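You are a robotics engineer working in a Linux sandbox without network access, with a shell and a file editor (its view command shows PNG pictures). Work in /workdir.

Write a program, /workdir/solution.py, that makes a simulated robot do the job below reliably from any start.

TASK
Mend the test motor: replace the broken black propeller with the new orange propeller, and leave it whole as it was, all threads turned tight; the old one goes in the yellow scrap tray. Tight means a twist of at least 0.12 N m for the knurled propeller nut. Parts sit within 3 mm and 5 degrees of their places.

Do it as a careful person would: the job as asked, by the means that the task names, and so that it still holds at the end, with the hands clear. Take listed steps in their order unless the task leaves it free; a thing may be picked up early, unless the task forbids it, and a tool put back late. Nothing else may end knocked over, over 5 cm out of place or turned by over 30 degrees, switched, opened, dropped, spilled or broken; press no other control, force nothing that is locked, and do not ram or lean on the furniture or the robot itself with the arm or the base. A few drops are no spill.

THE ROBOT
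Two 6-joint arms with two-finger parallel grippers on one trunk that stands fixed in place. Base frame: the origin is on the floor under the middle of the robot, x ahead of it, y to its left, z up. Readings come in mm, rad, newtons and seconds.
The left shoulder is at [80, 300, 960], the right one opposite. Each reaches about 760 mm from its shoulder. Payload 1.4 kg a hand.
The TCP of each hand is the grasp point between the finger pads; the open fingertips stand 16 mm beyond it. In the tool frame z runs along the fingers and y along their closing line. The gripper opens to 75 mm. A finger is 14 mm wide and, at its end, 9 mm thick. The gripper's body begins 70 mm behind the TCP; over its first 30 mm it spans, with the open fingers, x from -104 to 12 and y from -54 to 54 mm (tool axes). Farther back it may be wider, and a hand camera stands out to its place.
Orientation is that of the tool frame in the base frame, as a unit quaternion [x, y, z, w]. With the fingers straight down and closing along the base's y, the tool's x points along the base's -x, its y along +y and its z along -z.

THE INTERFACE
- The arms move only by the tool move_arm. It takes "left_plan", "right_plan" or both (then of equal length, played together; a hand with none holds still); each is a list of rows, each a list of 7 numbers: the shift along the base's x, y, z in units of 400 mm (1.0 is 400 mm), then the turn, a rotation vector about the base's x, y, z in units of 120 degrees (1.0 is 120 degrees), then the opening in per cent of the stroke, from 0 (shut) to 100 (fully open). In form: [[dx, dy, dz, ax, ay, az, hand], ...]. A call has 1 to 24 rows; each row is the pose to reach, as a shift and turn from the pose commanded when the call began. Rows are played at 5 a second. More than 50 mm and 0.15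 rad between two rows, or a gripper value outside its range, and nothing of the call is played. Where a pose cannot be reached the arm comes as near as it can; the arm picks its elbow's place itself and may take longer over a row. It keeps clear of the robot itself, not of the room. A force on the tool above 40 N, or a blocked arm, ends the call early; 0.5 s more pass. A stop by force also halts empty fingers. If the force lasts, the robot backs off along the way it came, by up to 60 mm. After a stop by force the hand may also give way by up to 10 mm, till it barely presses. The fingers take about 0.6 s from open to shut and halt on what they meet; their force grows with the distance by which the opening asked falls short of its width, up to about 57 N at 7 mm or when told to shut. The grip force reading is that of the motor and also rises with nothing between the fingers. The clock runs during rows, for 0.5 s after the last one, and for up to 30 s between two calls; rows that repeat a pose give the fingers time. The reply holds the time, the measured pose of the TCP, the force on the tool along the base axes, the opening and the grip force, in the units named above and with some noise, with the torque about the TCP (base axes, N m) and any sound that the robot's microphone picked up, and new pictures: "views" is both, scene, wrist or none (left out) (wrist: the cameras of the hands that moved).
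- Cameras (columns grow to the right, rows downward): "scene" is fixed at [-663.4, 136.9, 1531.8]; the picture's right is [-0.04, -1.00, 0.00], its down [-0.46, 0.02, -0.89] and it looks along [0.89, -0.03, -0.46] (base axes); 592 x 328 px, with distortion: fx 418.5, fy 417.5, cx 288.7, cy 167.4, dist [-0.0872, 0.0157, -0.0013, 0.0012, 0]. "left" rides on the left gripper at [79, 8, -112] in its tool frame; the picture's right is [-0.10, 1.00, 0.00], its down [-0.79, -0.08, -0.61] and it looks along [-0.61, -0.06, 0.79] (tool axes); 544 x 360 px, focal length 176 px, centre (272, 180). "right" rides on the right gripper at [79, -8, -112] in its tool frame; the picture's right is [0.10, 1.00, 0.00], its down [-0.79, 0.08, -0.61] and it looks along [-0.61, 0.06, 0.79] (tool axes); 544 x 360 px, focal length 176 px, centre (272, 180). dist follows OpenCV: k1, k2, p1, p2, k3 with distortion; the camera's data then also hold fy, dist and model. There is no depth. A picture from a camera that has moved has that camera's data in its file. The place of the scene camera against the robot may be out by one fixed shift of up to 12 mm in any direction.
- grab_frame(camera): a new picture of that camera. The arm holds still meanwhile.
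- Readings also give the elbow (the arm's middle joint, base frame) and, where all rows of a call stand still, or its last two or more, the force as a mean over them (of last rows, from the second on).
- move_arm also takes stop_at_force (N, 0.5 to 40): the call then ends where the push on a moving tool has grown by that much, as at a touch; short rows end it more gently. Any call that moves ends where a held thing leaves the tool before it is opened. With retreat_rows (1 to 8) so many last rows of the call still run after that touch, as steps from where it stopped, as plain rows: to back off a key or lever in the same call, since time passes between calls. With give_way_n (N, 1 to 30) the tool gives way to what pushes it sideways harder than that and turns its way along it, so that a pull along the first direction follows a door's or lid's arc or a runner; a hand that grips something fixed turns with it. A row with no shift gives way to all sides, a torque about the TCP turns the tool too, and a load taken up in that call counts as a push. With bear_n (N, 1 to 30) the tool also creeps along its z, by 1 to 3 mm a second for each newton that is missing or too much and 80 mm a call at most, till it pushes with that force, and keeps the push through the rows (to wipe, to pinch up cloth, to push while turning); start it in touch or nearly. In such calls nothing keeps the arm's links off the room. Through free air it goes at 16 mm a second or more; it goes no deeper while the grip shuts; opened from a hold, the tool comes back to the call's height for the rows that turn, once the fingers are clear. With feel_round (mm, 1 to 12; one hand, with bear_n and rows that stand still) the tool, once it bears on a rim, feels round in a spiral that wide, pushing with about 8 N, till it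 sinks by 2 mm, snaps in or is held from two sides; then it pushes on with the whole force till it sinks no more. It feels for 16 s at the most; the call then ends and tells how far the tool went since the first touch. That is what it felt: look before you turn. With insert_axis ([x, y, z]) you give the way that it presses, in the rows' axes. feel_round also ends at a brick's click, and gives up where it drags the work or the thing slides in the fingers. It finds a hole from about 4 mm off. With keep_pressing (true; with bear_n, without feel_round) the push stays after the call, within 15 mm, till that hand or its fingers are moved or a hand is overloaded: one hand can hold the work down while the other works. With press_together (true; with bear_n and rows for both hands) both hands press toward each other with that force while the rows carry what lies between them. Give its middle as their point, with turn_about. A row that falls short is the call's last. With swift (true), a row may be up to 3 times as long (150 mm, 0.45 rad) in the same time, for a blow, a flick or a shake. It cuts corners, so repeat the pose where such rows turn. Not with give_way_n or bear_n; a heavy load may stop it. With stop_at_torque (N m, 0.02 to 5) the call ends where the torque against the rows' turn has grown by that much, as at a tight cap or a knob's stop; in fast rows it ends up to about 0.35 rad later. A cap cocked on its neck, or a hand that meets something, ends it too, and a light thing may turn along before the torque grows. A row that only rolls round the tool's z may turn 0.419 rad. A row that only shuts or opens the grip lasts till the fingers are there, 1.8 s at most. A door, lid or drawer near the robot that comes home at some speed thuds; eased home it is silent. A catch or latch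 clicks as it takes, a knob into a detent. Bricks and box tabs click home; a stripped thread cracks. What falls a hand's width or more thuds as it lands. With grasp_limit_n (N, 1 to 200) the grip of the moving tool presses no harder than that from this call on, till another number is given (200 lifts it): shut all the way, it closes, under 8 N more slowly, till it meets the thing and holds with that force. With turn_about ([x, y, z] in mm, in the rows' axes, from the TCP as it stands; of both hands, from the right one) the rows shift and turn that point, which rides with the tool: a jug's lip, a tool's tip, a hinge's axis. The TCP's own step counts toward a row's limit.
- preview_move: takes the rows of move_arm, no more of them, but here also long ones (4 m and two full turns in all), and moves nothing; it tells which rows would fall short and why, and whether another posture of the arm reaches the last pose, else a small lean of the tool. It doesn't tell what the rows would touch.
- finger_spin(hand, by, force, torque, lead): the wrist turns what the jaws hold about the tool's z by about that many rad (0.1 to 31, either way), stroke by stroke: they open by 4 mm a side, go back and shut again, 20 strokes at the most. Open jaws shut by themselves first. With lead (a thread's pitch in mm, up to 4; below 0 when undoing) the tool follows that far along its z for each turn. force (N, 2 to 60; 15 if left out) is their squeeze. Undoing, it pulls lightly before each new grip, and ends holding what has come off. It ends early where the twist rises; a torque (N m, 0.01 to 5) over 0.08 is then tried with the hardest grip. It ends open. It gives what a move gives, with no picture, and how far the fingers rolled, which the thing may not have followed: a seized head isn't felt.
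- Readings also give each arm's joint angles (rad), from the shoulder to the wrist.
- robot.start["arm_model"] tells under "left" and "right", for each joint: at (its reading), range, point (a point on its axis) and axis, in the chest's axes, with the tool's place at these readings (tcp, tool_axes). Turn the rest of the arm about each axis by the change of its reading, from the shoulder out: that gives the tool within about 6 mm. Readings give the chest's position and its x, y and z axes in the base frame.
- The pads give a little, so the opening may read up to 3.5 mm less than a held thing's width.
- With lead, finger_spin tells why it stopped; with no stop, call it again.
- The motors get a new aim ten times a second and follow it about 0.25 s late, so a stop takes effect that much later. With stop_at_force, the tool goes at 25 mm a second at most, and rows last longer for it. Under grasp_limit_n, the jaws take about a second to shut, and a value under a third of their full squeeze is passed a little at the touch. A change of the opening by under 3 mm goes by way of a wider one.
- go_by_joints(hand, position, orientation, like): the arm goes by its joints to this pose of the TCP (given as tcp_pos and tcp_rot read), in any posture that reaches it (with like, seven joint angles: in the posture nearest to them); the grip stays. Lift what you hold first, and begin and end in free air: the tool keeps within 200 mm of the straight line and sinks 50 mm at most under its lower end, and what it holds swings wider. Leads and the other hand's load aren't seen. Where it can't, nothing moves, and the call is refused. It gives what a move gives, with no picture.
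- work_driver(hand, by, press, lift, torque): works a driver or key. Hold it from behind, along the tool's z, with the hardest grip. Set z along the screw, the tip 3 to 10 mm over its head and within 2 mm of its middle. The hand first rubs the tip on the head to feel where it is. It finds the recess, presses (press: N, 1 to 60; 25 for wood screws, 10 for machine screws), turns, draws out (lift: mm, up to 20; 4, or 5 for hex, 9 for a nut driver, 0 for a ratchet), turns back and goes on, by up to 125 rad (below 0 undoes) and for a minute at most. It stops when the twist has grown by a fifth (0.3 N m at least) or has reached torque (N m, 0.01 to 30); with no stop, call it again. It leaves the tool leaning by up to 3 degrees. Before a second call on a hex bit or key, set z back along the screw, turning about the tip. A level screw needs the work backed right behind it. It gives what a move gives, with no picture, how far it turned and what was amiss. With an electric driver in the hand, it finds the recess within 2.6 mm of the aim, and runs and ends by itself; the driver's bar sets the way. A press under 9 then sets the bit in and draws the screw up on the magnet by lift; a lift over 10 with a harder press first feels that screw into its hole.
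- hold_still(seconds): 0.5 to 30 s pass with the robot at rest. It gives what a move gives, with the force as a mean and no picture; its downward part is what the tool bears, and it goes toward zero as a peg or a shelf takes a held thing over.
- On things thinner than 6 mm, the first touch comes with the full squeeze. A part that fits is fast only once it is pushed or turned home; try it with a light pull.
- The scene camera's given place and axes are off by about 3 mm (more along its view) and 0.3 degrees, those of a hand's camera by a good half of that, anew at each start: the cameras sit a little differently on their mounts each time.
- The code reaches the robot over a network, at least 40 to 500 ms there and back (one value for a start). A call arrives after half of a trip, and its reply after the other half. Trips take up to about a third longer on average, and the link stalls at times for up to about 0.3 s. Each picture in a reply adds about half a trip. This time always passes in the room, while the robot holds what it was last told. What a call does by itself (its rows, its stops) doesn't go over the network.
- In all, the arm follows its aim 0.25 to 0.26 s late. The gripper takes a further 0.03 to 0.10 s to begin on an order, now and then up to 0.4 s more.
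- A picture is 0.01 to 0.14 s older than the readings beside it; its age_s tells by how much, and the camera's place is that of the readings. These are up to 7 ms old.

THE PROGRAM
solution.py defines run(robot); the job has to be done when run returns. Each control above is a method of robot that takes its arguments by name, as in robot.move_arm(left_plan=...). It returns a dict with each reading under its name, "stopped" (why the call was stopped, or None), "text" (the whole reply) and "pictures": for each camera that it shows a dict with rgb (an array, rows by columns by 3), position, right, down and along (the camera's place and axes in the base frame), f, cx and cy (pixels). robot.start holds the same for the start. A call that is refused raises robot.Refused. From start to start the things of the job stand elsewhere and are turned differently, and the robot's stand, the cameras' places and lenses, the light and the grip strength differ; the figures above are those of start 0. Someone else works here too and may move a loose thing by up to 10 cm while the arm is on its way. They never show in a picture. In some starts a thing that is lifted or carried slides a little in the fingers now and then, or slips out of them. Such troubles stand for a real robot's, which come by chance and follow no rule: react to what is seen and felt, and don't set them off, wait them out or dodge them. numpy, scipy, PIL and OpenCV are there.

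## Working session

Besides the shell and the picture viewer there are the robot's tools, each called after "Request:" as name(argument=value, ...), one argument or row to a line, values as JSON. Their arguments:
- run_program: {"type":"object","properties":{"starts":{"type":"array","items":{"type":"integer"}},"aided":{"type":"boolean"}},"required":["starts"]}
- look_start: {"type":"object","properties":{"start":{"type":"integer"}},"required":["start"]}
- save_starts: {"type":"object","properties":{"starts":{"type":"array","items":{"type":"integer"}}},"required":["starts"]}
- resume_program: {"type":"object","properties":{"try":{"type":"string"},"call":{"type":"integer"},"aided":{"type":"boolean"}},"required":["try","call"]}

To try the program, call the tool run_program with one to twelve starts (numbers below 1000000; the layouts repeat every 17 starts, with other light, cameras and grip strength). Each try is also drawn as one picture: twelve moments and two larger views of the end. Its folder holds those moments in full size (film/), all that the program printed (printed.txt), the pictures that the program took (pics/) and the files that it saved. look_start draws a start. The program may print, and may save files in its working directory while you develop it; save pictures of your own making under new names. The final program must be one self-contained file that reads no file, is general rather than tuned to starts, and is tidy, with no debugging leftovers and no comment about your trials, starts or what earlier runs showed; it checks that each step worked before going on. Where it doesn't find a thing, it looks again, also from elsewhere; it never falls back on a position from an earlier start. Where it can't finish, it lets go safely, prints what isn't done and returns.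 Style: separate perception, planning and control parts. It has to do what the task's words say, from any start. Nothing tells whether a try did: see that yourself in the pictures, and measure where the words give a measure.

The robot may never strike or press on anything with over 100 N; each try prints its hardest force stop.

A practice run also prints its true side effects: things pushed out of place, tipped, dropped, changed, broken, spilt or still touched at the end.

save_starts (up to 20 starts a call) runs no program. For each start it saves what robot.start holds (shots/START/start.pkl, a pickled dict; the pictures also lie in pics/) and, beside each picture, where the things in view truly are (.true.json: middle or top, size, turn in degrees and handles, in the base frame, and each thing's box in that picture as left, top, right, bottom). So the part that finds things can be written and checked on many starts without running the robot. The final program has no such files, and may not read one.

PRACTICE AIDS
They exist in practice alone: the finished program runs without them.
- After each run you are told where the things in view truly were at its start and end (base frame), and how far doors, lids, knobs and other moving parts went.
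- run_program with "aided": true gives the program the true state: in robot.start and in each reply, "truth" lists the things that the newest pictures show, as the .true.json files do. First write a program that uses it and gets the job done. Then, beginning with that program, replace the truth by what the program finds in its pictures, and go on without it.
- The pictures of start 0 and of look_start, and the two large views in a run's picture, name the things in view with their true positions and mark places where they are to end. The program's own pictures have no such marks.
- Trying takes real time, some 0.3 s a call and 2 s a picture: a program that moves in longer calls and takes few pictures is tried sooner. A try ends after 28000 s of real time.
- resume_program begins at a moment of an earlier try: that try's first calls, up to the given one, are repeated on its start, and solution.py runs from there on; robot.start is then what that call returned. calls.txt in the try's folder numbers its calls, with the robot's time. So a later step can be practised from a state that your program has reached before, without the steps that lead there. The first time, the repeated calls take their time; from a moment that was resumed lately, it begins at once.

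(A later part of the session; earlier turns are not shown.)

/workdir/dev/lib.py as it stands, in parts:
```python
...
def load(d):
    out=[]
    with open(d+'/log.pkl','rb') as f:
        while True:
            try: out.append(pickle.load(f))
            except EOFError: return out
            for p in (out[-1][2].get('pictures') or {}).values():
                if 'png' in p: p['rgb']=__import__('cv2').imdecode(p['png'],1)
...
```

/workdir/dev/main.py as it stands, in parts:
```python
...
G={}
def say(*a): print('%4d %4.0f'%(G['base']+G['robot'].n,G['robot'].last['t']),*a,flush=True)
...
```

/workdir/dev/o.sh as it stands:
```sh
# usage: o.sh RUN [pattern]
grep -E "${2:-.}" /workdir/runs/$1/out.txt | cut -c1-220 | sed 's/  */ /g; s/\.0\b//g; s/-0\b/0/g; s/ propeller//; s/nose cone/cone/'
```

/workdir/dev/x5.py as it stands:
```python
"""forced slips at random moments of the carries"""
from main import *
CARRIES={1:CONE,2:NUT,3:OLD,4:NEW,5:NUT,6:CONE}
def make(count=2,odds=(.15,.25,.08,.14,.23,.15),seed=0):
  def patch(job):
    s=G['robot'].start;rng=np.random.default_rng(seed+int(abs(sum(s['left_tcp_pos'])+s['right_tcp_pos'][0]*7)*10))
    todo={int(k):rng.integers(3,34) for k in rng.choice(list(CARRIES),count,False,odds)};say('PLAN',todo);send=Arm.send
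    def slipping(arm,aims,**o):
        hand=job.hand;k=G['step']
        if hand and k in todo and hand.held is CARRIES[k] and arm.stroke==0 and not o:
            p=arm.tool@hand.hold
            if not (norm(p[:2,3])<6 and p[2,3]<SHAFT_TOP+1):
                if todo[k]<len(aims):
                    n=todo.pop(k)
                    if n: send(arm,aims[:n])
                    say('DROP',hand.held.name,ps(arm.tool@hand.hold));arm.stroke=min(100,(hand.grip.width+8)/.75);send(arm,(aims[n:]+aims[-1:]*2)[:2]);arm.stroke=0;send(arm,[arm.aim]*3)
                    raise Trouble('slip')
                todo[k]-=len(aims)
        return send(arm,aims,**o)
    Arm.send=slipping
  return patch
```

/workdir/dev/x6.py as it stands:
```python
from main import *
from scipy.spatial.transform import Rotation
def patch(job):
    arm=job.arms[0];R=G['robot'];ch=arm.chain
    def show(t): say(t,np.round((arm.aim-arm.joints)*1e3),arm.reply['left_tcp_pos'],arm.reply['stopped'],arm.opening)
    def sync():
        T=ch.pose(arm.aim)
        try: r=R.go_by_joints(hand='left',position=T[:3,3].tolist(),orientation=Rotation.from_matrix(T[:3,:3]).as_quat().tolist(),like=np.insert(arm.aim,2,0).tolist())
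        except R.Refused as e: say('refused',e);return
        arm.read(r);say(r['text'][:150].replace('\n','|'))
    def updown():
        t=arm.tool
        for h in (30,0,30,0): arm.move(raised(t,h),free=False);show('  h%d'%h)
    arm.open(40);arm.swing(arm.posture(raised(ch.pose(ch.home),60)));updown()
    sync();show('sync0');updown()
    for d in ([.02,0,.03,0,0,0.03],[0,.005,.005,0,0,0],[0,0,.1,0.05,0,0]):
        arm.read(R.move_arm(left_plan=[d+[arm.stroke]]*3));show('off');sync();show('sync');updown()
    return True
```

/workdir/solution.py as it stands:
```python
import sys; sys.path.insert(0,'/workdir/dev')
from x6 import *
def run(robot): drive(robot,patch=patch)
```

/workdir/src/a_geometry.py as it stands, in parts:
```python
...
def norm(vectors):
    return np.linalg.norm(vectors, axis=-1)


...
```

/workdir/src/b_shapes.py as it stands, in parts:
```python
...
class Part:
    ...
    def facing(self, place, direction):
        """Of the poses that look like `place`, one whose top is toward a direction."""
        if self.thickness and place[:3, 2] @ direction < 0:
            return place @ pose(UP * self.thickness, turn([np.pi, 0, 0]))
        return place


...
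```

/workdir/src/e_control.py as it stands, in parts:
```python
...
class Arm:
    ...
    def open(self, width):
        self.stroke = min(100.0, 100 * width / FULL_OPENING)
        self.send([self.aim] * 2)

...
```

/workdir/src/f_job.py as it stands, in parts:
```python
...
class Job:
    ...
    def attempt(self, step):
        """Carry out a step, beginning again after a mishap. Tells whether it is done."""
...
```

```bash
cd /workdir/dev; for r in 041_start120 042_start22 042_start29; do python -c "
import json;print(json.load(open('../runs/$r/pics/000_left.json'))['position'])"; done; cat >> x5.py <<'E'
def fingerprint(run): return np.array(__import__('json').load(open('/workdir/runs/%s/pics/000_left.json'%run))['position'])
def mixed(plain=(),flips=(),**k):
  def patch(job):
    me=np.array(G['robot'].start['pictures']['left']['position'])
    if any(norm(me-fingerprint(r))<0.11 for r in plain): return say('PLAIN')
    if any(norm(me-fingerprint(r))<0.11 for r in flips):
        say('FLIP');hand=None
        for step in (job.survey,job.take_off_cone,job.take_off_nut): job.attempt(step)
        hand=job.hand;hand.places[NUT]=NUT.facing(hand.places[NUT],-UP);G['step']=3;return
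    return make(**k)(job)
  return patch
E
cd /workdir; printf "import sys; sys.path.insert(0,'/workdir/dev')\nfrom x5 import *\ndef run(robot): drive(robot,patch=mixed(['041_start120'],['042_start22','042_start29'],seed=1))\n" > solution.py; python -c "import solution"
```

```text
[319.3, 306.6, 1005.5]
[317.4, 308.5, 999.1]
[318.3, 307.6, 998.3]
```

Request:
run_program(
  starts=[22,29,120,28,30,31,32,33,34,37,40,41],
  aided=true,
)

```text
start 22: the program ran to its end; ended at 2183 s after 1067 calls; force stops 0; side effects: none; picture: runs/044_start22/film.png
truly, at the start (base frame, mm): orange propeller middle [602.0, -167.0, 771.0], turned -74.0 degrees; red nose cone middle [450.0, -110.0, 871.0], turned -90.0 degrees; broken black propeller middle [450.0, -100.0, 843.0], turned -90.0 degrees; scrap tray top [500.0, 100.0, 744.0], turned -90.0 degrees; yellow servo middle [555.0, -390.0, 763.0], turned -93.0 degrees; green servo middle [555.0, -450.0, 763.0], turned -88.0 degrees; plywood deck middle [425.0, -520.0, 781.0], turned -90.0 degrees; yellow scrap tray middle [500.0, 100.0, 755.0], turned -90.0 degrees; propeller holder middle [602.0, -167.0, 759.0], turned -74.0 degrees; red servo middle [555.0, -510.0, 763.0], turned -86.0 degrees; horn holder middle [640.0, -450.0, 748.0], turned -90.0 degrees; black clamp strap middle [595.0, -610.0, 747.0], turned -87.0 degrees; blue radio battery middle [390.0, -695.0, 752.0], turned -85.0 degrees; grey receiver middle [460.0, -695.0, 752.0], turned -94.0 degrees; radio deck leaflet middle [784.0, -520.0, 873.0], turned -90.0 degrees; propeller leaflet middle [773.0, -57.0, 873.0], turned -87.0 degrees
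truly, at the end (base frame, mm): orange propeller middle [450.0, -111.0, 843.0], turned -56.0 degrees; red nose cone middle [450.0, -110.0, 871.0], turned -89.0 degrees; broken black propeller middle [485.0, 107.0, 754.0], turned 174.0 degrees; scrap tray top [500.0, 100.0, 744.0], turned -90.0 degrees; yellow scrap tray middle [500.0, 100.0, 755.0], turned -90.0 degrees; yellow servo middle [555.0, -390.0, 763.0], turned -93.0 degrees; plywood deck middle [425.0, -520.0, 781.0], turned -90.0 degrees; green servo middle [555.0, -450.0, 763.0], turned -88.0 degrees; propeller holder middle [599.0, -168.0, 759.0], turned -74.0 degrees; red servo middle [555.0, -510.0, 763.0], turned -86.0 degrees; white servo horn middle [640.0, -395.0, 757.0], turned -90.0 degrees; horn holder middle [640.0, -450.0, 748.0], turned -90.0 degrees

start 29: the program ran to its end; ended at 963 s after 340 calls; force stops 0; side effects: prop nut is still touched; picture: runs/044_start29/film.png
truly, at the start (base frame, mm): orange propeller middle [491.0, 88.0, 771.0], turned -19.0 degrees; red nose cone middle [361.0, 134.0, 871.0], turned -45.0 degrees; broken black propeller middle [354.0, 141.0, 843.0], turned -45.0 degrees; scrap tray top [247.0, 318.0, 744.0], turned -45.0 degrees; propeller leaflet middle [536.0, 402.0, 873.0], turned -43.0 degrees; yellow scrap tray middle [247.0, 318.0, 755.0], turned -45.0 degrees; propeller holder middle [491.0, 88.0, 759.0], turned -19.0 degrees; plywood deck middle [633.0, -173.0, 781.0], turned -45.0 degrees; blue radio battery middle [732.0, -322.0, 752.0], turned -40.0 degrees; yellow servo middle [633.0, 11.0, 763.0], turned -48.0 degrees; white servo horn middle [696.0, 67.0, 757.0], turned -45.0 degrees; grey receiver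 middle [781.0, -272.0, 752.0], turned -49.0 degrees; green servo middle [675.0, -32.0, 763.0], turned -43.0 degrees; red servo middle [718.0, -74.0, 763.0], turned -41.0 degrees
truly, at the end (base frame, mm): orange propeller middle [360.0, 134.0, 843.0], turned -45.0 degrees; knurled propeller nut middle [452.0, 184.0, 1018.0], turned 15.0 degrees; red nose cone middle [357.0, 264.0, 761.0], turned -16.0 degrees; broken black propeller middle [262.0, 334.0, 749.0], turned 45.0 degrees; scrap tray top [247.0, 318.0, 744.0], turned -45.0 degrees; propeller holder middle [492.0, 87.0, 759.0], turned -19.0 degrees; propeller leaflet middle [536.0, 402.0, 873.0], turned -43.0 degrees; plywood deck middle [633.0, -173.0, 781.0], turned -45.0 degrees; yellow servo middle [633.0, 11.0, 763.0], turned -48.0 degrees; yellow scrap tray middle [247.0, 318.0, 755.0], turned -45.0 degrees; white servo horn middle [696.0, 67.0, 757.0], turned -45.0 degrees; blue radio battery middle [732.0, -322.0, 752.0], turned -40.0 degrees; green servo middle [675.0, -32.0, 763.0], turned -43.0 degrees; white servo horn middle [735.0, 28.0, 757.0], turned -45.0 degrees; horn holder middle [735.0, 28.0, 748.0], turned -45.0 degrees; grey receiver middle [781.0, -272.0, 752.0], turned -49.0 degrees

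start 120: the program ran to its end; ended at 2489 s after 1245 calls; force stops 0; side effects: none; picture: runs/044_start120/film.png
truly, at the start (base frame, mm): orange propeller middle [588.0, -147.0, 771.0], turned -104.0 degrees; red nose cone middle [450.0, -60.0, 871.0], turned -90.0 degrees; broken black propeller middle [450.0, -50.0, 843.0], turned -90.0 degrees; scrap tray top [500.0, 150.0, 744.0], turned -90.0 degrees; yellow servo middle [555.0, -340.0, 763.0], turned -93.0 degrees; plywood deck middle [425.0, -470.0, 781.0], turned -90.0 degrees; green servo middle [555.0, -400.0, 763.0], turned -88.0 degrees; yellow scrap tray middle [500.0, 150.0, 755.0], turned -90.0 degrees; red servo middle [555.0, -460.0, 763.0], turned -86.0 degrees; white servo horn middle [640.0, -345.0, 757.0], turned -90.0 degrees; propeller holder middle [588.0, -147.0, 759.0], turned -104.0 degrees; white servo horn middle [640.0, -400.0, 757.0], turned -90.0 degrees; horn holder middle [640.0, -400.0, 748.0], turned -90.0 degrees; white servo horn middle [640.0, -455.0, 757.0], turned -90.0 degrees; black clamp strap middle [595.0, -560.0, 747.0], turned -87.0 degrees; blue radio battery middle [390.0, -645.0, 752.0], turned -85.0 degrees
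truly, at the end (base frame, mm): orange propeller middle [451.0, -60.0, 843.0], turned 171.0 degrees; knurled propeller nut middle [367.0, -175.0, 751.0], turned -180.0 degrees; red nose cone middle [445.0, -209.0, 761.0], turned 0.0 degrees; broken black propeller middle [485.0, 149.0, 749.0], turned -177.0 degrees; scrap tray top [500.0, 161.0, 744.0], turned -89.0 degrees; yellow scrap tray middle [500.0, 161.0, 755.0], turned -89.0 degrees; plywood deck middle [425.0, -470.0, 781.0], turned -90.0 degrees; yellow servo middle [555.0, -340.0, 763.0], turned -93.0 degrees; green servo middle [555.0, -400.0, 763.0], turned -88.0 degrees; red servo middle [555.0, -460.0, 763.0], turned -86.0 degrees; propeller holder middle [588.0, -147.0, 759.0], turned -104.0 degrees; white servo horn middle [640.0, -345.0, 757.0], turned -90.0 degrees; white servo horn middle [640.0, -400.0, 757.0], turned -90.0 degrees; horn holder middle [640.0, -400.0, 748.0], turned -90.0 degrees; white servo horn middle [640.0, -455.0, 757.0], turned -90.0 degrees; blue radio battery middle [390.0, -645.0, 752.0], turned -85.0 degrees

start 28: the program ran to its end; ended at 1761 s after 789 calls; force stops 0; side effects: none; picture: runs/044_start28/film.png
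truly, at the start (base frame, mm): orange propeller middle [609.0, -56.0, 771.0], turned -107.0 degrees; red nose cone middle [450.0, -60.0, 871.0], turned -90.0 degrees; broken black propeller middle [450.0, -50.0, 843.0], turned -90.0 degrees; scrap tray top [500.0, 150.0, 744.0], turned -90.0 degrees; yellow servo middle [555.0, -340.0, 763.0], turned -93.0 degrees; plywood deck middle [425.0, -470.0, 781.0], turned -90.0 degrees; green servo middle [555.0, -400.0, 763.0], turned -88.0 degrees; yellow scrap tray middle [500.0, 150.0, 755.0], turned -90.0 degrees; red servo middle [555.0, -460.0, 763.0], turned -86.0 degrees; white servo horn middle [640.0, -345.0, 757.0], turned -90.0 degrees; horn holder middle [640.0, -400.0, 748.0], turned -90.0 degrees; black clamp strap middle [595.0, -560.0, 747.0], turned -87.0 degrees; propeller holder middle [609.0, -56.0, 759.0], turned -107.0 degrees; blue radio battery middle [390.0, -645.0, 752.0], turned -85.0 degrees; grey receiver middle [460.0, -645.0, 752.0], turned -94.0 degrees; radio deck leaflet middle [784.0, -470.0, 873.0], turned -90.0 degrees
truly, at the end (base frame, mm): orange propeller middle [450.0, -60.0, 843.0], turned -89.0 degrees; red nose cone middle [450.0, -60.0, 871.0], turned -31.0 degrees; broken black propeller middle [476.0, 145.0, 749.0], turned -2.0 degrees; scrap tray top [500.0, 150.0, 744.0], turned -90.0 degrees; yellow scrap tray middle [500.0, 150.0, 755.0], turned -90.0 degrees; plywood deck middle [425.0, -470.0, 781.0], turned -90.0 degrees; yellow servo middle [555.0, -340.0, 763.0], turned -93.0 degrees; green servo middle [555.0, -400.0, 763.0], turned -88.0 degrees; red servo middle [555.0, -460.0, 763.0], turned -86.0 degrees; white servo horn middle [640.0, -345.0, 757.0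], turned -90.0 degrees; white servo horn middle [640.0, -400.0, 757.0], turned -90.0 degrees; horn holder middle [640.0, -400.0, 748.0], turned -90.0 degrees; blue radio battery middle [390.0, -645.0, 752.0], turned -85.0 degrees; grey receiver middle [460.0, -645.0, 752.0], turned -94.0 degrees; black clamp strap middle [595.0, -560.0, 747.0], turned -87.0 degrees; propeller holder middle [609.0, -56.0, 759.0], turned -107.0 degrees

start 30: the program ran to its end; ended at 1306 s after 584 calls; force stops 0; side effects: none; picture: runs/044_start30/film.png
truly, at the start (base frame, mm): orange propeller middle [479.0, -183.0, 771.0], turned -81.0 degrees; red nose cone middle [450.0, -60.0, 871.0], turned -90.0 degrees; broken black propeller middle [450.0, -50.0, 843.0], turned -90.0 degrees; scrap tray top [500.0, 150.0, 744.0], turned -90.0 degrees; propeller holder middle [479.0, -183.0, 759.0], turned -81.0 degrees; yellow servo middle [555.0, -340.0, 763.0], turned -93.0 degrees; plywood deck middle [425.0, -470.0, 781.0], turned -90.0 degrees; green servo middle [555.0, -400.0, 763.0], turned -88.0 degrees; yellow scrap tray middle [500.0, 150.0, 755.0], turned -90.0 degrees; red servo middle [555.0, -460.0, 763.0], turned -86.0 degrees; white servo horn middle [640.0, -345.0, 757.0], turned -90.0 degrees; white servo horn middle [640.0, -400.0, 757.0], turned -90.0 degrees; horn holder middle [640.0, -400.0, 748.0], turned -90.0 degrees; white servo horn middle [640.0, -455.0, 757.0], turned -90.0 degrees; black clamp strap middle [595.0, -560.0, 747.0], turned -87.0 degrees; blue radio battery middle [390.0, -645.0, 752.0], turned -85.0 degrees
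truly, at the end (base frame, mm): orange propeller middle [450.0, -59.0, 843.0], turned 90.0 degrees; red nose cone middle [450.0, -60.0, 871.0], turned -31.0 degrees; broken black propeller middle [477.0, 143.0, 749.0], turned 169.0 degrees; scrap tray top [500.0, 149.0, 744.0], turned -90.0 degrees; yellow scrap tray middle [500.0, 149.0, 755.0], turned -90.0 degrees; propeller holder middle [479.0, -183.0, 759.0], turned -81.0 degrees; plywood deck middle [425.0, -470.0, 781.0], turned -90.0 degrees; yellow servo middle [555.0, -340.0, 763.0], turned -93.0 degrees; green servo middle [555.0, -400.0, 763.0], turned -88.0 degrees; red servo middle [555.0, -460.0, 763.0], turned -86.0 degrees; white servo horn middle [640.0, -345.0, 757.0], turned -90.0 degrees; white servo horn middle [640.0, -400.0, 757.0], turned -90.0 degrees; horn holder middle [640.0, -400.0, 748.0], turned -90.0 degrees; white servo horn middle [640.0, -455.0, 757.0], turned -90.0 degrees; blue radio battery middle [390.0, -645.0, 752.0], turned -85.0 degrees; grey receiver middle [460.0, -645.0, 752.0], turned -94.0 degrees

start 31: the program ran to its end; ended at 1235 s after 562 calls; force stops 0; side effects: none; picture: runs/044_start31/film.png
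truly, at the start (base frame, mm): orange propeller middle [634.0, -79.0, 771.0], turned -85.0 degrees; red nose cone middle [450.0, -60.0, 871.0], turned -90.0 degrees; broken black propeller middle [450.0, -50.0, 843.0], turned -90.0 degrees; scrap tray top [500.0, 150.0, 744.0], turned -90.0 degrees; yellow servo middle [555.0, -340.0, 763.0], turned -93.0 degrees; plywood deck middle [425.0, -470.0, 781.0], turned -90.0 degrees; green servo middle [555.0, -400.0, 763.0], turned -88.0 degrees; yellow scrap tray middle [500.0, 150.0, 755.0], turned -90.0 degrees; red servo middle [555.0, -460.0, 763.0], turned -86.0 degrees; white servo horn middle [640.0, -345.0, 757.0], turned -90.0 degrees; white servo horn middle [640.0, -400.0, 757.0], turned -90.0 degrees; horn holder middle [640.0, -400.0, 748.0], turned -90.0 degrees; white servo horn middle [640.0, -455.0, 757.0], turned -90.0 degrees; propeller holder middle [634.0, -79.0, 759.0], turned -85.0 degrees; black clamp strap middle [595.0, -560.0, 747.0], turned -87.0 degrees; blue radio battery middle [390.0, -645.0, 752.0], turned -85.0 degrees
truly, at the end (base frame, mm): orange propeller middle [450.0, -60.0, 843.0], turned 90.0 degrees; red nose cone middle [450.0, -60.0, 871.0], turned 5.0 degrees; broken black propeller middle [482.0, 145.0, 749.0], turned -177.0 degrees; scrap tray top [500.0, 150.0, 744.0], turned -90.0 degrees; yellow scrap tray middle [500.0, 150.0, 755.0], turned -90.0 degrees; plywood deck middle [425.0, -470.0, 781.0], turned -90.0 degrees; yellow servo middle [555.0, -340.0, 763.0], turned -93.0 degrees; green servo middle [555.0, -400.0, 763.0], turned -88.0 degrees; red servo middle [555.0, -460.0, 763.0], turned -86.0 degrees; white servo horn middle [640.0, -345.0, 757.0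], turned -90.0 degrees; white servo horn middle [640.0, -400.0, 757.0], turned -90.0 degrees; horn holder middle [640.0, -400.0, 748.0], turned -90.0 degrees; white servo horn middle [640.0, -455.0, 757.0], turned -90.0 degrees; blue radio battery middle [390.0, -645.0, 752.0], turned -85.0 degrees; grey receiver middle [460.0, -645.0, 752.0], turned -94.0 degrees; black clamp strap middle [595.0, -560.0, 747.0], turned -87.0 degrees

start 32: the program ran to its end; ended at 566 s after 248 calls; force stops 0; side effects: none; picture: runs/044_start32/film.png
truly, at the start (base frame, mm): orange propeller middle [439.0, -284.0, 771.0], turned -93.0 degrees; red nose cone middle [400.0, -160.0, 871.0], turned -90.0 degrees; broken black propeller middle [400.0, -150.0, 843.0], turned -90.0 degrees; scrap tray top [450.0, 50.0, 744.0], turned -90.0 degrees; propeller holder middle [439.0, -284.0, 759.0], turned -93.0 degrees; yellow servo middle [505.0, -440.0, 763.0], turned -93.0 degrees; green servo middle [505.0, -500.0, 763.0], turned -88.0 degrees; yellow scrap tray middle [450.0, 50.0, 755.0], turned -90.0 degrees; plywood deck middle [375.0, -570.0, 781.0], turned -90.0 degrees; red servo middle [505.0, -560.0, 763.0], turned -86.0 degrees; horn holder middle [590.0, -500.0, 748.0], turned -90.0 degrees; white servo horn middle [590.0, -555.0, 757.0], turned -90.0 degrees; propeller leaflet middle [707.0, -92.0, 873.0], turned -90.0 degrees; black clamp strap middle [545.0, -660.0, 747.0], turned -87.0 degrees; radio deck leaflet middle [734.0, -570.0, 873.0], turned -90.0 degrees
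truly, at the end (base frame, mm): orange propeller middle [439.0, -284.0, 771.0], turned -93.0 degrees; knurled propeller nut middle [359.0, -343.0, 746.0], turned -34.0 degrees; red nose cone middle [360.0, -271.0, 761.0], turned 120.0 degrees; broken black propeller middle [429.0, 46.0, 749.0], turned 180.0 degrees; scrap tray top [450.0, 50.0, 744.0], turned -90.0 degrees; propeller holder middle [439.0, -284.0, 759.0], turned -93.0 degrees; yellow servo middle [505.0, -440.0, 763.0], turned -93.0 degrees; yellow scrap tray middle [450.0, 50.0, 755.0], turned -90.0 degrees; green servo middle [505.0, -500.0, 763.0], turned -88.0 degrees; plywood deck middle [375.0, -570.0, 781.0], turned -90.0 degrees; red servo middle [505.0, -560.0, 763.0], turned -86.0 degrees; horn holder middle [590.0, -500.0, 748.0], turned -90.0 degrees; white servo horn middle [590.0, -555.0, 757.0], turned -90.0 degrees; propeller leaflet middle [707.0, -92.0, 873.0], turned -90.0 degrees

start 33: the program ran to its end; ended at 1400 s after 652 calls; force stops 0; side effects: none; picture: runs/044_start33/film.png
truly, at the start (base frame, mm): orange propeller middle [544.0, -213.0, 771.0], turned -105.0 degrees; red nose cone middle [450.0, -160.0, 871.0], turned -90.0 degrees; broken black propeller middle [450.0, -150.0, 843.0], turned -90.0 degrees; scrap tray top [500.0, 50.0, 744.0], turned -90.0 degrees; propeller holder middle [544.0, -213.0, 759.0], turned -105.0 degrees; yellow servo middle [555.0, -440.0, 763.0], turned -93.0 degrees; green servo middle [555.0, -500.0, 763.0], turned -88.0 degrees; plywood deck middle [425.0, -570.0, 781.0], turned -90.0 degrees; yellow scrap tray middle [500.0, 50.0, 755.0], turned -90.0 degrees; red servo middle [555.0, -560.0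, 763.0], turned -86.0 degrees; horn holder middle [640.0, -500.0, 748.0], turned -90.0 degrees; white servo horn middle [640.0, -555.0, 757.0], turned -90.0 degrees; propeller leaflet middle [772.0, -85.0, 873.0], turned -92.0 degrees; black clamp strap middle [595.0, -660.0, 747.0], turned -87.0 degrees
truly, at the end (base frame, mm): orange propeller middle [450.0, -160.0, 843.0], turned -90.0 degrees; red nose cone middle [450.0, -160.0, 871.0], turned -92.0 degrees; broken black propeller middle [481.0, 49.0, 749.0], turned 179.0 degrees; scrap tray top [500.0, 50.0, 744.0], turned -90.0 degrees; propeller holder middle [557.0, -217.0, 759.0], turned -107.0 degrees; yellow servo middle [555.0, -440.0, 763.0], turned -93.0 degrees; yellow scrap tray middle [500.0, 50.0, 755.0], turned -90.0 degrees; plywood deck middle [425.0, -570.0, 781.0], turned -90.0 degrees; green servo middle [555.0, -500.0, 763.0], turned -88.0 degrees; red servo middle [555.0, -560.0, 763.0], turned -86.0 degrees; horn holder middle [640.0, -500.0, 748.0], turned -90.0 degrees

start 34: the program ran to its end; ended at 756 s after 329 calls; force stops 0; side effects: none; picture: runs/044_start34/film.png
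truly, at the start (base frame, mm): orange propeller middle [584.0, 179.0, 771.0], turned -38.0 degrees; red nose cone middle [396.0, 170.0, 871.0], turned -45.0 degrees; broken black propeller middle [389.0, 176.0, 843.0], turned -45.0 degrees; yellow scrap tray middle [283.0, 354.0, 755.0], turned -45.0 degrees; propeller leaflet middle [584.0, 440.0, 873.0], turned -48.0 degrees; propeller holder middle [584.0, 179.0, 759.0], turned -38.0 degrees; plywood deck middle [668.0, -138.0, 781.0], turned -45.0 degrees; yellow servo middle [668.0, 46.0, 763.0], turned -48.0 degrees; blue radio battery middle [767.0, -286.0, 752.0], turned -40.0 degrees; white servo horn middle [732.0, 103.0, 757.0], turned -45.0 degrees
truly, at the end (base frame, mm): orange propeller middle [396.0, 170.0, 843.0], turned -45.0 degrees; knurled propeller nut middle [447.0, 78.0, 746.0], turned 79.0 degrees; red nose cone middle [432.0, 299.0, 761.0], turned -15.0 degrees; broken black propeller middle [283.0, 354.0, 749.0], turned 44.0 degrees; scrap tray top [283.0, 354.0, 744.0], turned -45.0 degrees; propeller holder middle [581.0, 178.0, 759.0], turned -38.0 degrees; yellow servo middle [668.0, 46.0, 763.0], turned -48.0 degrees; green servo middle [711.0, 4.0, 763.0], turned -43.0 degrees; white servo horn middle [732.0, 103.0, 757.0], turned -45.0 degrees; plywood deck middle [668.0, -138.0, 781.0], turned -45.0 degrees; red servo middle [753.0, -39.0, 763.0], turned -41.0 degrees; yellow scrap tray middle [283.0, 354.0, 755.0], turned -45.0 degrees; white servo horn middle [771.0, 64.0, 757.0], turned -45.0 degrees; horn holder middle [771.0, 64.0, 748.0], turned -45.0 degrees; propeller leaflet middle [584.0, 440.0, 873.0], turned -48.0 degrees; blue radio battery middle [767.0,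 -286.0, 752.0], turned -40.0 degrees

start 37: the program ran to its end; ended at 1224 s after 386 calls; force stops 0; side effects: none; picture: runs/044_start37/film.png
truly, at the start (base frame, mm): orange propeller middle [584.0, -156.0, 771.0], turned -68.0 degrees; red nose cone middle [450.0, -160.0, 871.0], turned -90.0 degrees; broken black propeller middle [450.0, -150.0, 843.0], turned -90.0 degrees; scrap tray top [500.0, 50.0, 744.0], turned -90.0 degrees; yellow servo middle [555.0, -440.0, 763.0], turned -93.0 degrees; propeller holder middle [584.0, -156.0, 759.0], turned -68.0 degrees; green servo middle [555.0, -500.0, 763.0], turned -88.0 degrees; plywood deck middle [425.0, -570.0, 781.0], turned -90.0 degrees; yellow scrap tray middle [500.0, 50.0, 755.0], turned -90.0 degrees; red servo middle [555.0, -560.0, 763.0], turned -86.0 degrees; horn holder middle [640.0, -500.0, 748.0], turned -90.0 degrees; white servo horn middle [640.0, -555.0, 757.0], turned -90.0 degrees; propeller leaflet middle [777.0, -97.0, 873.0], turned -88.0 degrees; black clamp strap middle [595.0, -660.0, 747.0], turned -87.0 degrees
truly, at the end (base frame, mm): orange propeller middle [584.0, -156.0, 771.0], turned -68.0 degrees; knurled propeller nut middle [429.0, -265.0, 751.0], turned -147.0 degrees; red nose cone middle [427.0, -237.0, 761.0], turned 180.0 degrees; broken black propeller middle [450.0, -150.0, 843.0], turned -90.0 degrees; scrap tray top [500.0, 50.0, 744.0], turned -90.0 degrees; yellow scrap tray middle [500.0, 50.0, 755.0], turned -90.0 degrees; yellow servo middle [555.0, -440.0, 763.0], turned -93.0 degrees; plywood deck middle [425.0, -570.0, 781.0], turned -90.0 degrees; green servo middle [555.0, -500.0, 763.0], turned -88.0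 degrees; propeller holder middle [584.0, -156.0, 759.0], turned -68.0 degrees; white servo horn middle [640.0, -445.0, 757.0], turned -90.0 degrees; red servo middle [555.0, -560.0, 763.0], turned -86.0 degrees; white servo horn middle [640.0, -500.0, 757.0], turned -90.0 degrees; horn holder middle [640.0, -500.0, 748.0], turned -90.0 degrees

start 40: the program ran to its end; ended at 1214 s after 627 calls; force stops 0; side effects: none; picture: runs/044_start40/film.png
truly, at the start (base frame, mm): orange propeller middle [465.0, 208.0, 771.0], turned -78.0 degrees; red nose cone middle [361.0, 205.0, 871.0], turned -45.0 degrees; broken black propeller middle [354.0, 212.0, 843.0], turned -45.0 degrees; scrap tray top [247.0, 389.0, 744.0], turned -45.0 degrees; propeller holder middle [465.0, 208.0, 759.0], turned -78.0 degrees; propeller leaflet middle [535.0, 461.0, 873.0], turned -45.0 degrees; yellow scrap tray middle [247.0, 389.0, 755.0], turned -45.0 degrees; plywood deck middle [633.0, -103.0, 781.0], turned -45.0 degrees; yellow servo middle [633.0, 81.0, 763.0], turned -48.0 degrees; white servo horn middle [696.0, 138.0, 757.0], turned -45.0 degrees; blue radio battery middle [732.0, -251.0, 752.0], turned -40.0 degrees; green servo middle [675.0, 39.0, 763.0], turned -43.0 degrees; white servo horn middle [735.0, 99.0, 757.0], turned -45.0 degrees; horn holder middle [735.0, 99.0, 748.0], turned -45.0 degrees; grey receiver middle [781.0, -202.0, 752.0], turned -49.0 degrees
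truly, at the end (base frame, mm): orange propeller middle [360.0, 205.0, 843.0], turned -45.0 degrees; red nose cone middle [361.0, 205.0, 871.0], turned -42.0 degrees; broken black propeller middle [263.0, 404.0, 749.0], turned 44.0 degrees; scrap tray top [247.0, 389.0, 744.0], turned -45.0 degrees; yellow scrap tray middle [247.0, 389.0, 755.0], turned -45.0 degrees; propeller holder middle [465.0, 208.0, 759.0], turned -78.0 degrees; propeller leaflet middle [535.0, 461.0, 873.0], turned -45.0 degrees; plywood deck middle [633.0, -103.0, 781.0], turned -45.0 degrees; blue radio battery middle [732.0, -251.0, 752.0], turned -40.0 degrees; yellow servo middle [633.0, 81.0, 763.0], turned -48.0 degrees; grey receiver middle [781.0, -202.0, 752.0], turned -49.0 degrees

start 41: the program ran to its end; ended at 1843 s after 781 calls; force stops 0; side effects: prop cone on the floor; picture: runs/044_start41/film.png
truly, at the start (base frame, mm): orange propeller middle [483.0, -231.0, 771.0], turned -99.0 degrees; red nose cone middle [400.0, -110.0, 871.0], turned -90.0 degrees; broken black propeller middle [400.0, -100.0, 843.0], turned -90.0 degrees; scrap tray top [450.0, 100.0, 744.0], turned -90.0 degrees; propeller holder middle [483.0, -231.0, 759.0], turned -99.0 degrees; yellow servo middle [505.0, -390.0, 763.0], turned -93.0 degrees; green servo middle [505.0, -450.0, 763.0], turned -88.0 degrees; white servo horn middle [590.0, -395.0, 757.0], turned -90.0 degrees; yellow scrap tray middle [450.0, 100.0, 755.0], turned -90.0 degrees; plywood deck middle [375.0, -520.0, 781.0], turned -90.0 degrees; red servo middle [505.0, -510.0, 763.0], turned -86.0 degrees; horn holder middle [590.0, -450.0, 748.0], turned -90.0 degrees; white servo horn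 middle [590.0, -505.0, 757.0], turned -90.0 degrees; black clamp strap middle [545.0, -610.0, 747.0], turned -87.0 degrees; propeller leaflet middle [709.0, -52.0, 873.0], turned -88.0 degrees; radio deck leaflet middle [734.0, -520.0, 873.0], turned -90.0 degrees
truly, at the end (base frame, mm): orange propeller middle [400.0, -110.0, 843.0], turned 131.0 degrees; knurled propeller nut middle [400.0, -110.0, 855.0], turned -124.0 degrees; red nose cone middle [-43.0, -284.0, 15.0], turned -104.0 degrees; broken black propeller middle [452.0, 98.0, 749.0], turned -180.0 degrees; scrap tray top [450.0, 97.0, 744.0], turned -90.0 degrees; propeller holder middle [480.0, -231.0, 759.0], turned -99.0 degrees; yellow scrap tray middle [450.0, 97.0, 755.0], turned -90.0 degrees; yellow servo middle [505.0, -390.0, 763.0], turned -93.0 degrees; green servo middle [505.0, -450.0, 763.0], turned -88.0 degrees; plywood deck middle [375.0, -520.0, 781.0], turned -90.0 degrees; white servo horn middle [590.0, -395.0, 757.0], turned -90.0 degrees; red servo middle [505.0, -510.0, 763.0], turned -86.0 degrees; horn holder middle [590.0, -450.0, 748.0], turned -90.0 degrees; white servo horn middle [590.0, -505.0, 757.0], turned -90.0 degrees; black clamp strap middle [545.0, -610.0, 747.0], turned -87.0 degrees
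```

```bash
cd /workdir; ls runs | tail -15; wc -l src/*; for d in runs/044_start29 runs/044_start120; do echo "=== $d"; sh dev/o.sh ${d##*/} "DROP|Mishap|FOUND|shove|FAILED|Error|Trace" | cut -c1-220 | head -50; done
```

```text
042_start27
042_start29
043_start17
044_start120
044_start22
044_start28
044_start29
044_start30
044_start31
044_start32
044_start33
044_start34
044_start37
044_start40
044_start41
      0 src/__pycache__
    171 src/a_geometry.py
    161 src/b_shapes.py
    496 src/c_perception.py
    287 src/d_planning.py
    240 src/e_control.py
    640 src/f_job.py
   1995 total
=== runs/044_start29
 14 41 FOUND orange [58.7 -122.8 31.6] y116 t4.2 TRUE [59.4 -124.5 25.5] y-64 t0 1 4 views 1.00
 16 61 FOUND scrap tray [52.3 208 3.3] y0 t1 2 5 views 0.76
 311 749 FOUND nut [107.5 -22.8 11] y140 t92 TRUE [103.9 -26.2 5] y-34 t90 1 2 views 0.79
Mishap: there is no room for the nut.
Mishap: there is no room for the nut.
Mishap: there is no room for the nut.
Mishap: there is no room for the nut.
Mishap: there is no room for the nut.
 337 926 FAILED
Mishap: there is no room for the nut.
 340 962 Traceback (most recent call last):
TypeError: Arm.follow() got an unexpected keyword argument 'stop_at_force'
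=== runs/044_start120
 14 37 FOUND orange [138.6 -86.9 27] y76 t2.8 TRUE [138 -87 25.5] y-104 t0 1 4 views 1.00
 14 37 FOUND scrap tray [49.7 208.4 1.9] y0 t1.1 1 4 views 0.99
Mishap: the arm was stopped (stopped in row 6 (right hand): the held thing left the tool; the commanded pose is now the measured one).
 189 437 FOUND nut [57.3 153.2 11] y-49 t87.9 TRUE [54 152 0] y7 t0 3 4 views 0.86
 219 497 shove nut [70.3 151.5 18.9] y-172 t29.9[-76.6 -14.5 0]
 229 547 FOUND nut [59.1 153.3 7.3] y108 t89.9 TRUE [54 152 0] y7 t0 1 2 views 0.86
 229 547 shove nut [29 153.8 18.7] y167 t18.8[76.3 -16 0]
 246 612 FOUND nut [124.1 133.9 13.1] y-1 t1.3 TRUE [124 135 0] y-9 t0 1 2 views 0.82
 279 705 FOUND nut [-82.1 -145.9 13] y-173 t90.2 TRUE [-82 -139 5] y-171 t90 1 2 views 0.91
Mishap: the arm was stopped (stopped in row 9 (right hand): the held thing left the tool; the commanded pose is now the measured one).
 370 894 FOUND nut [-74.6 -153.3 -1.3] y-2 t1.8 TRUE [-76 -153 0] y148 t180 1 2 views 0.85
Mishap: the hand has run into something.
Mishap: the nut's thread does not catch, so it is upside down.
1226 2441 FOUND nut [-83.2 -122.4 11.9] y-179 t88.9 TRUE [-83 -115 5] y-180 t90 1 2 views 0.96
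Mishap: the hand has run into something.
Mishap: the hand has run into something.
1240 2477 FAILEDwc: src/__pycache__: Is a directory
```

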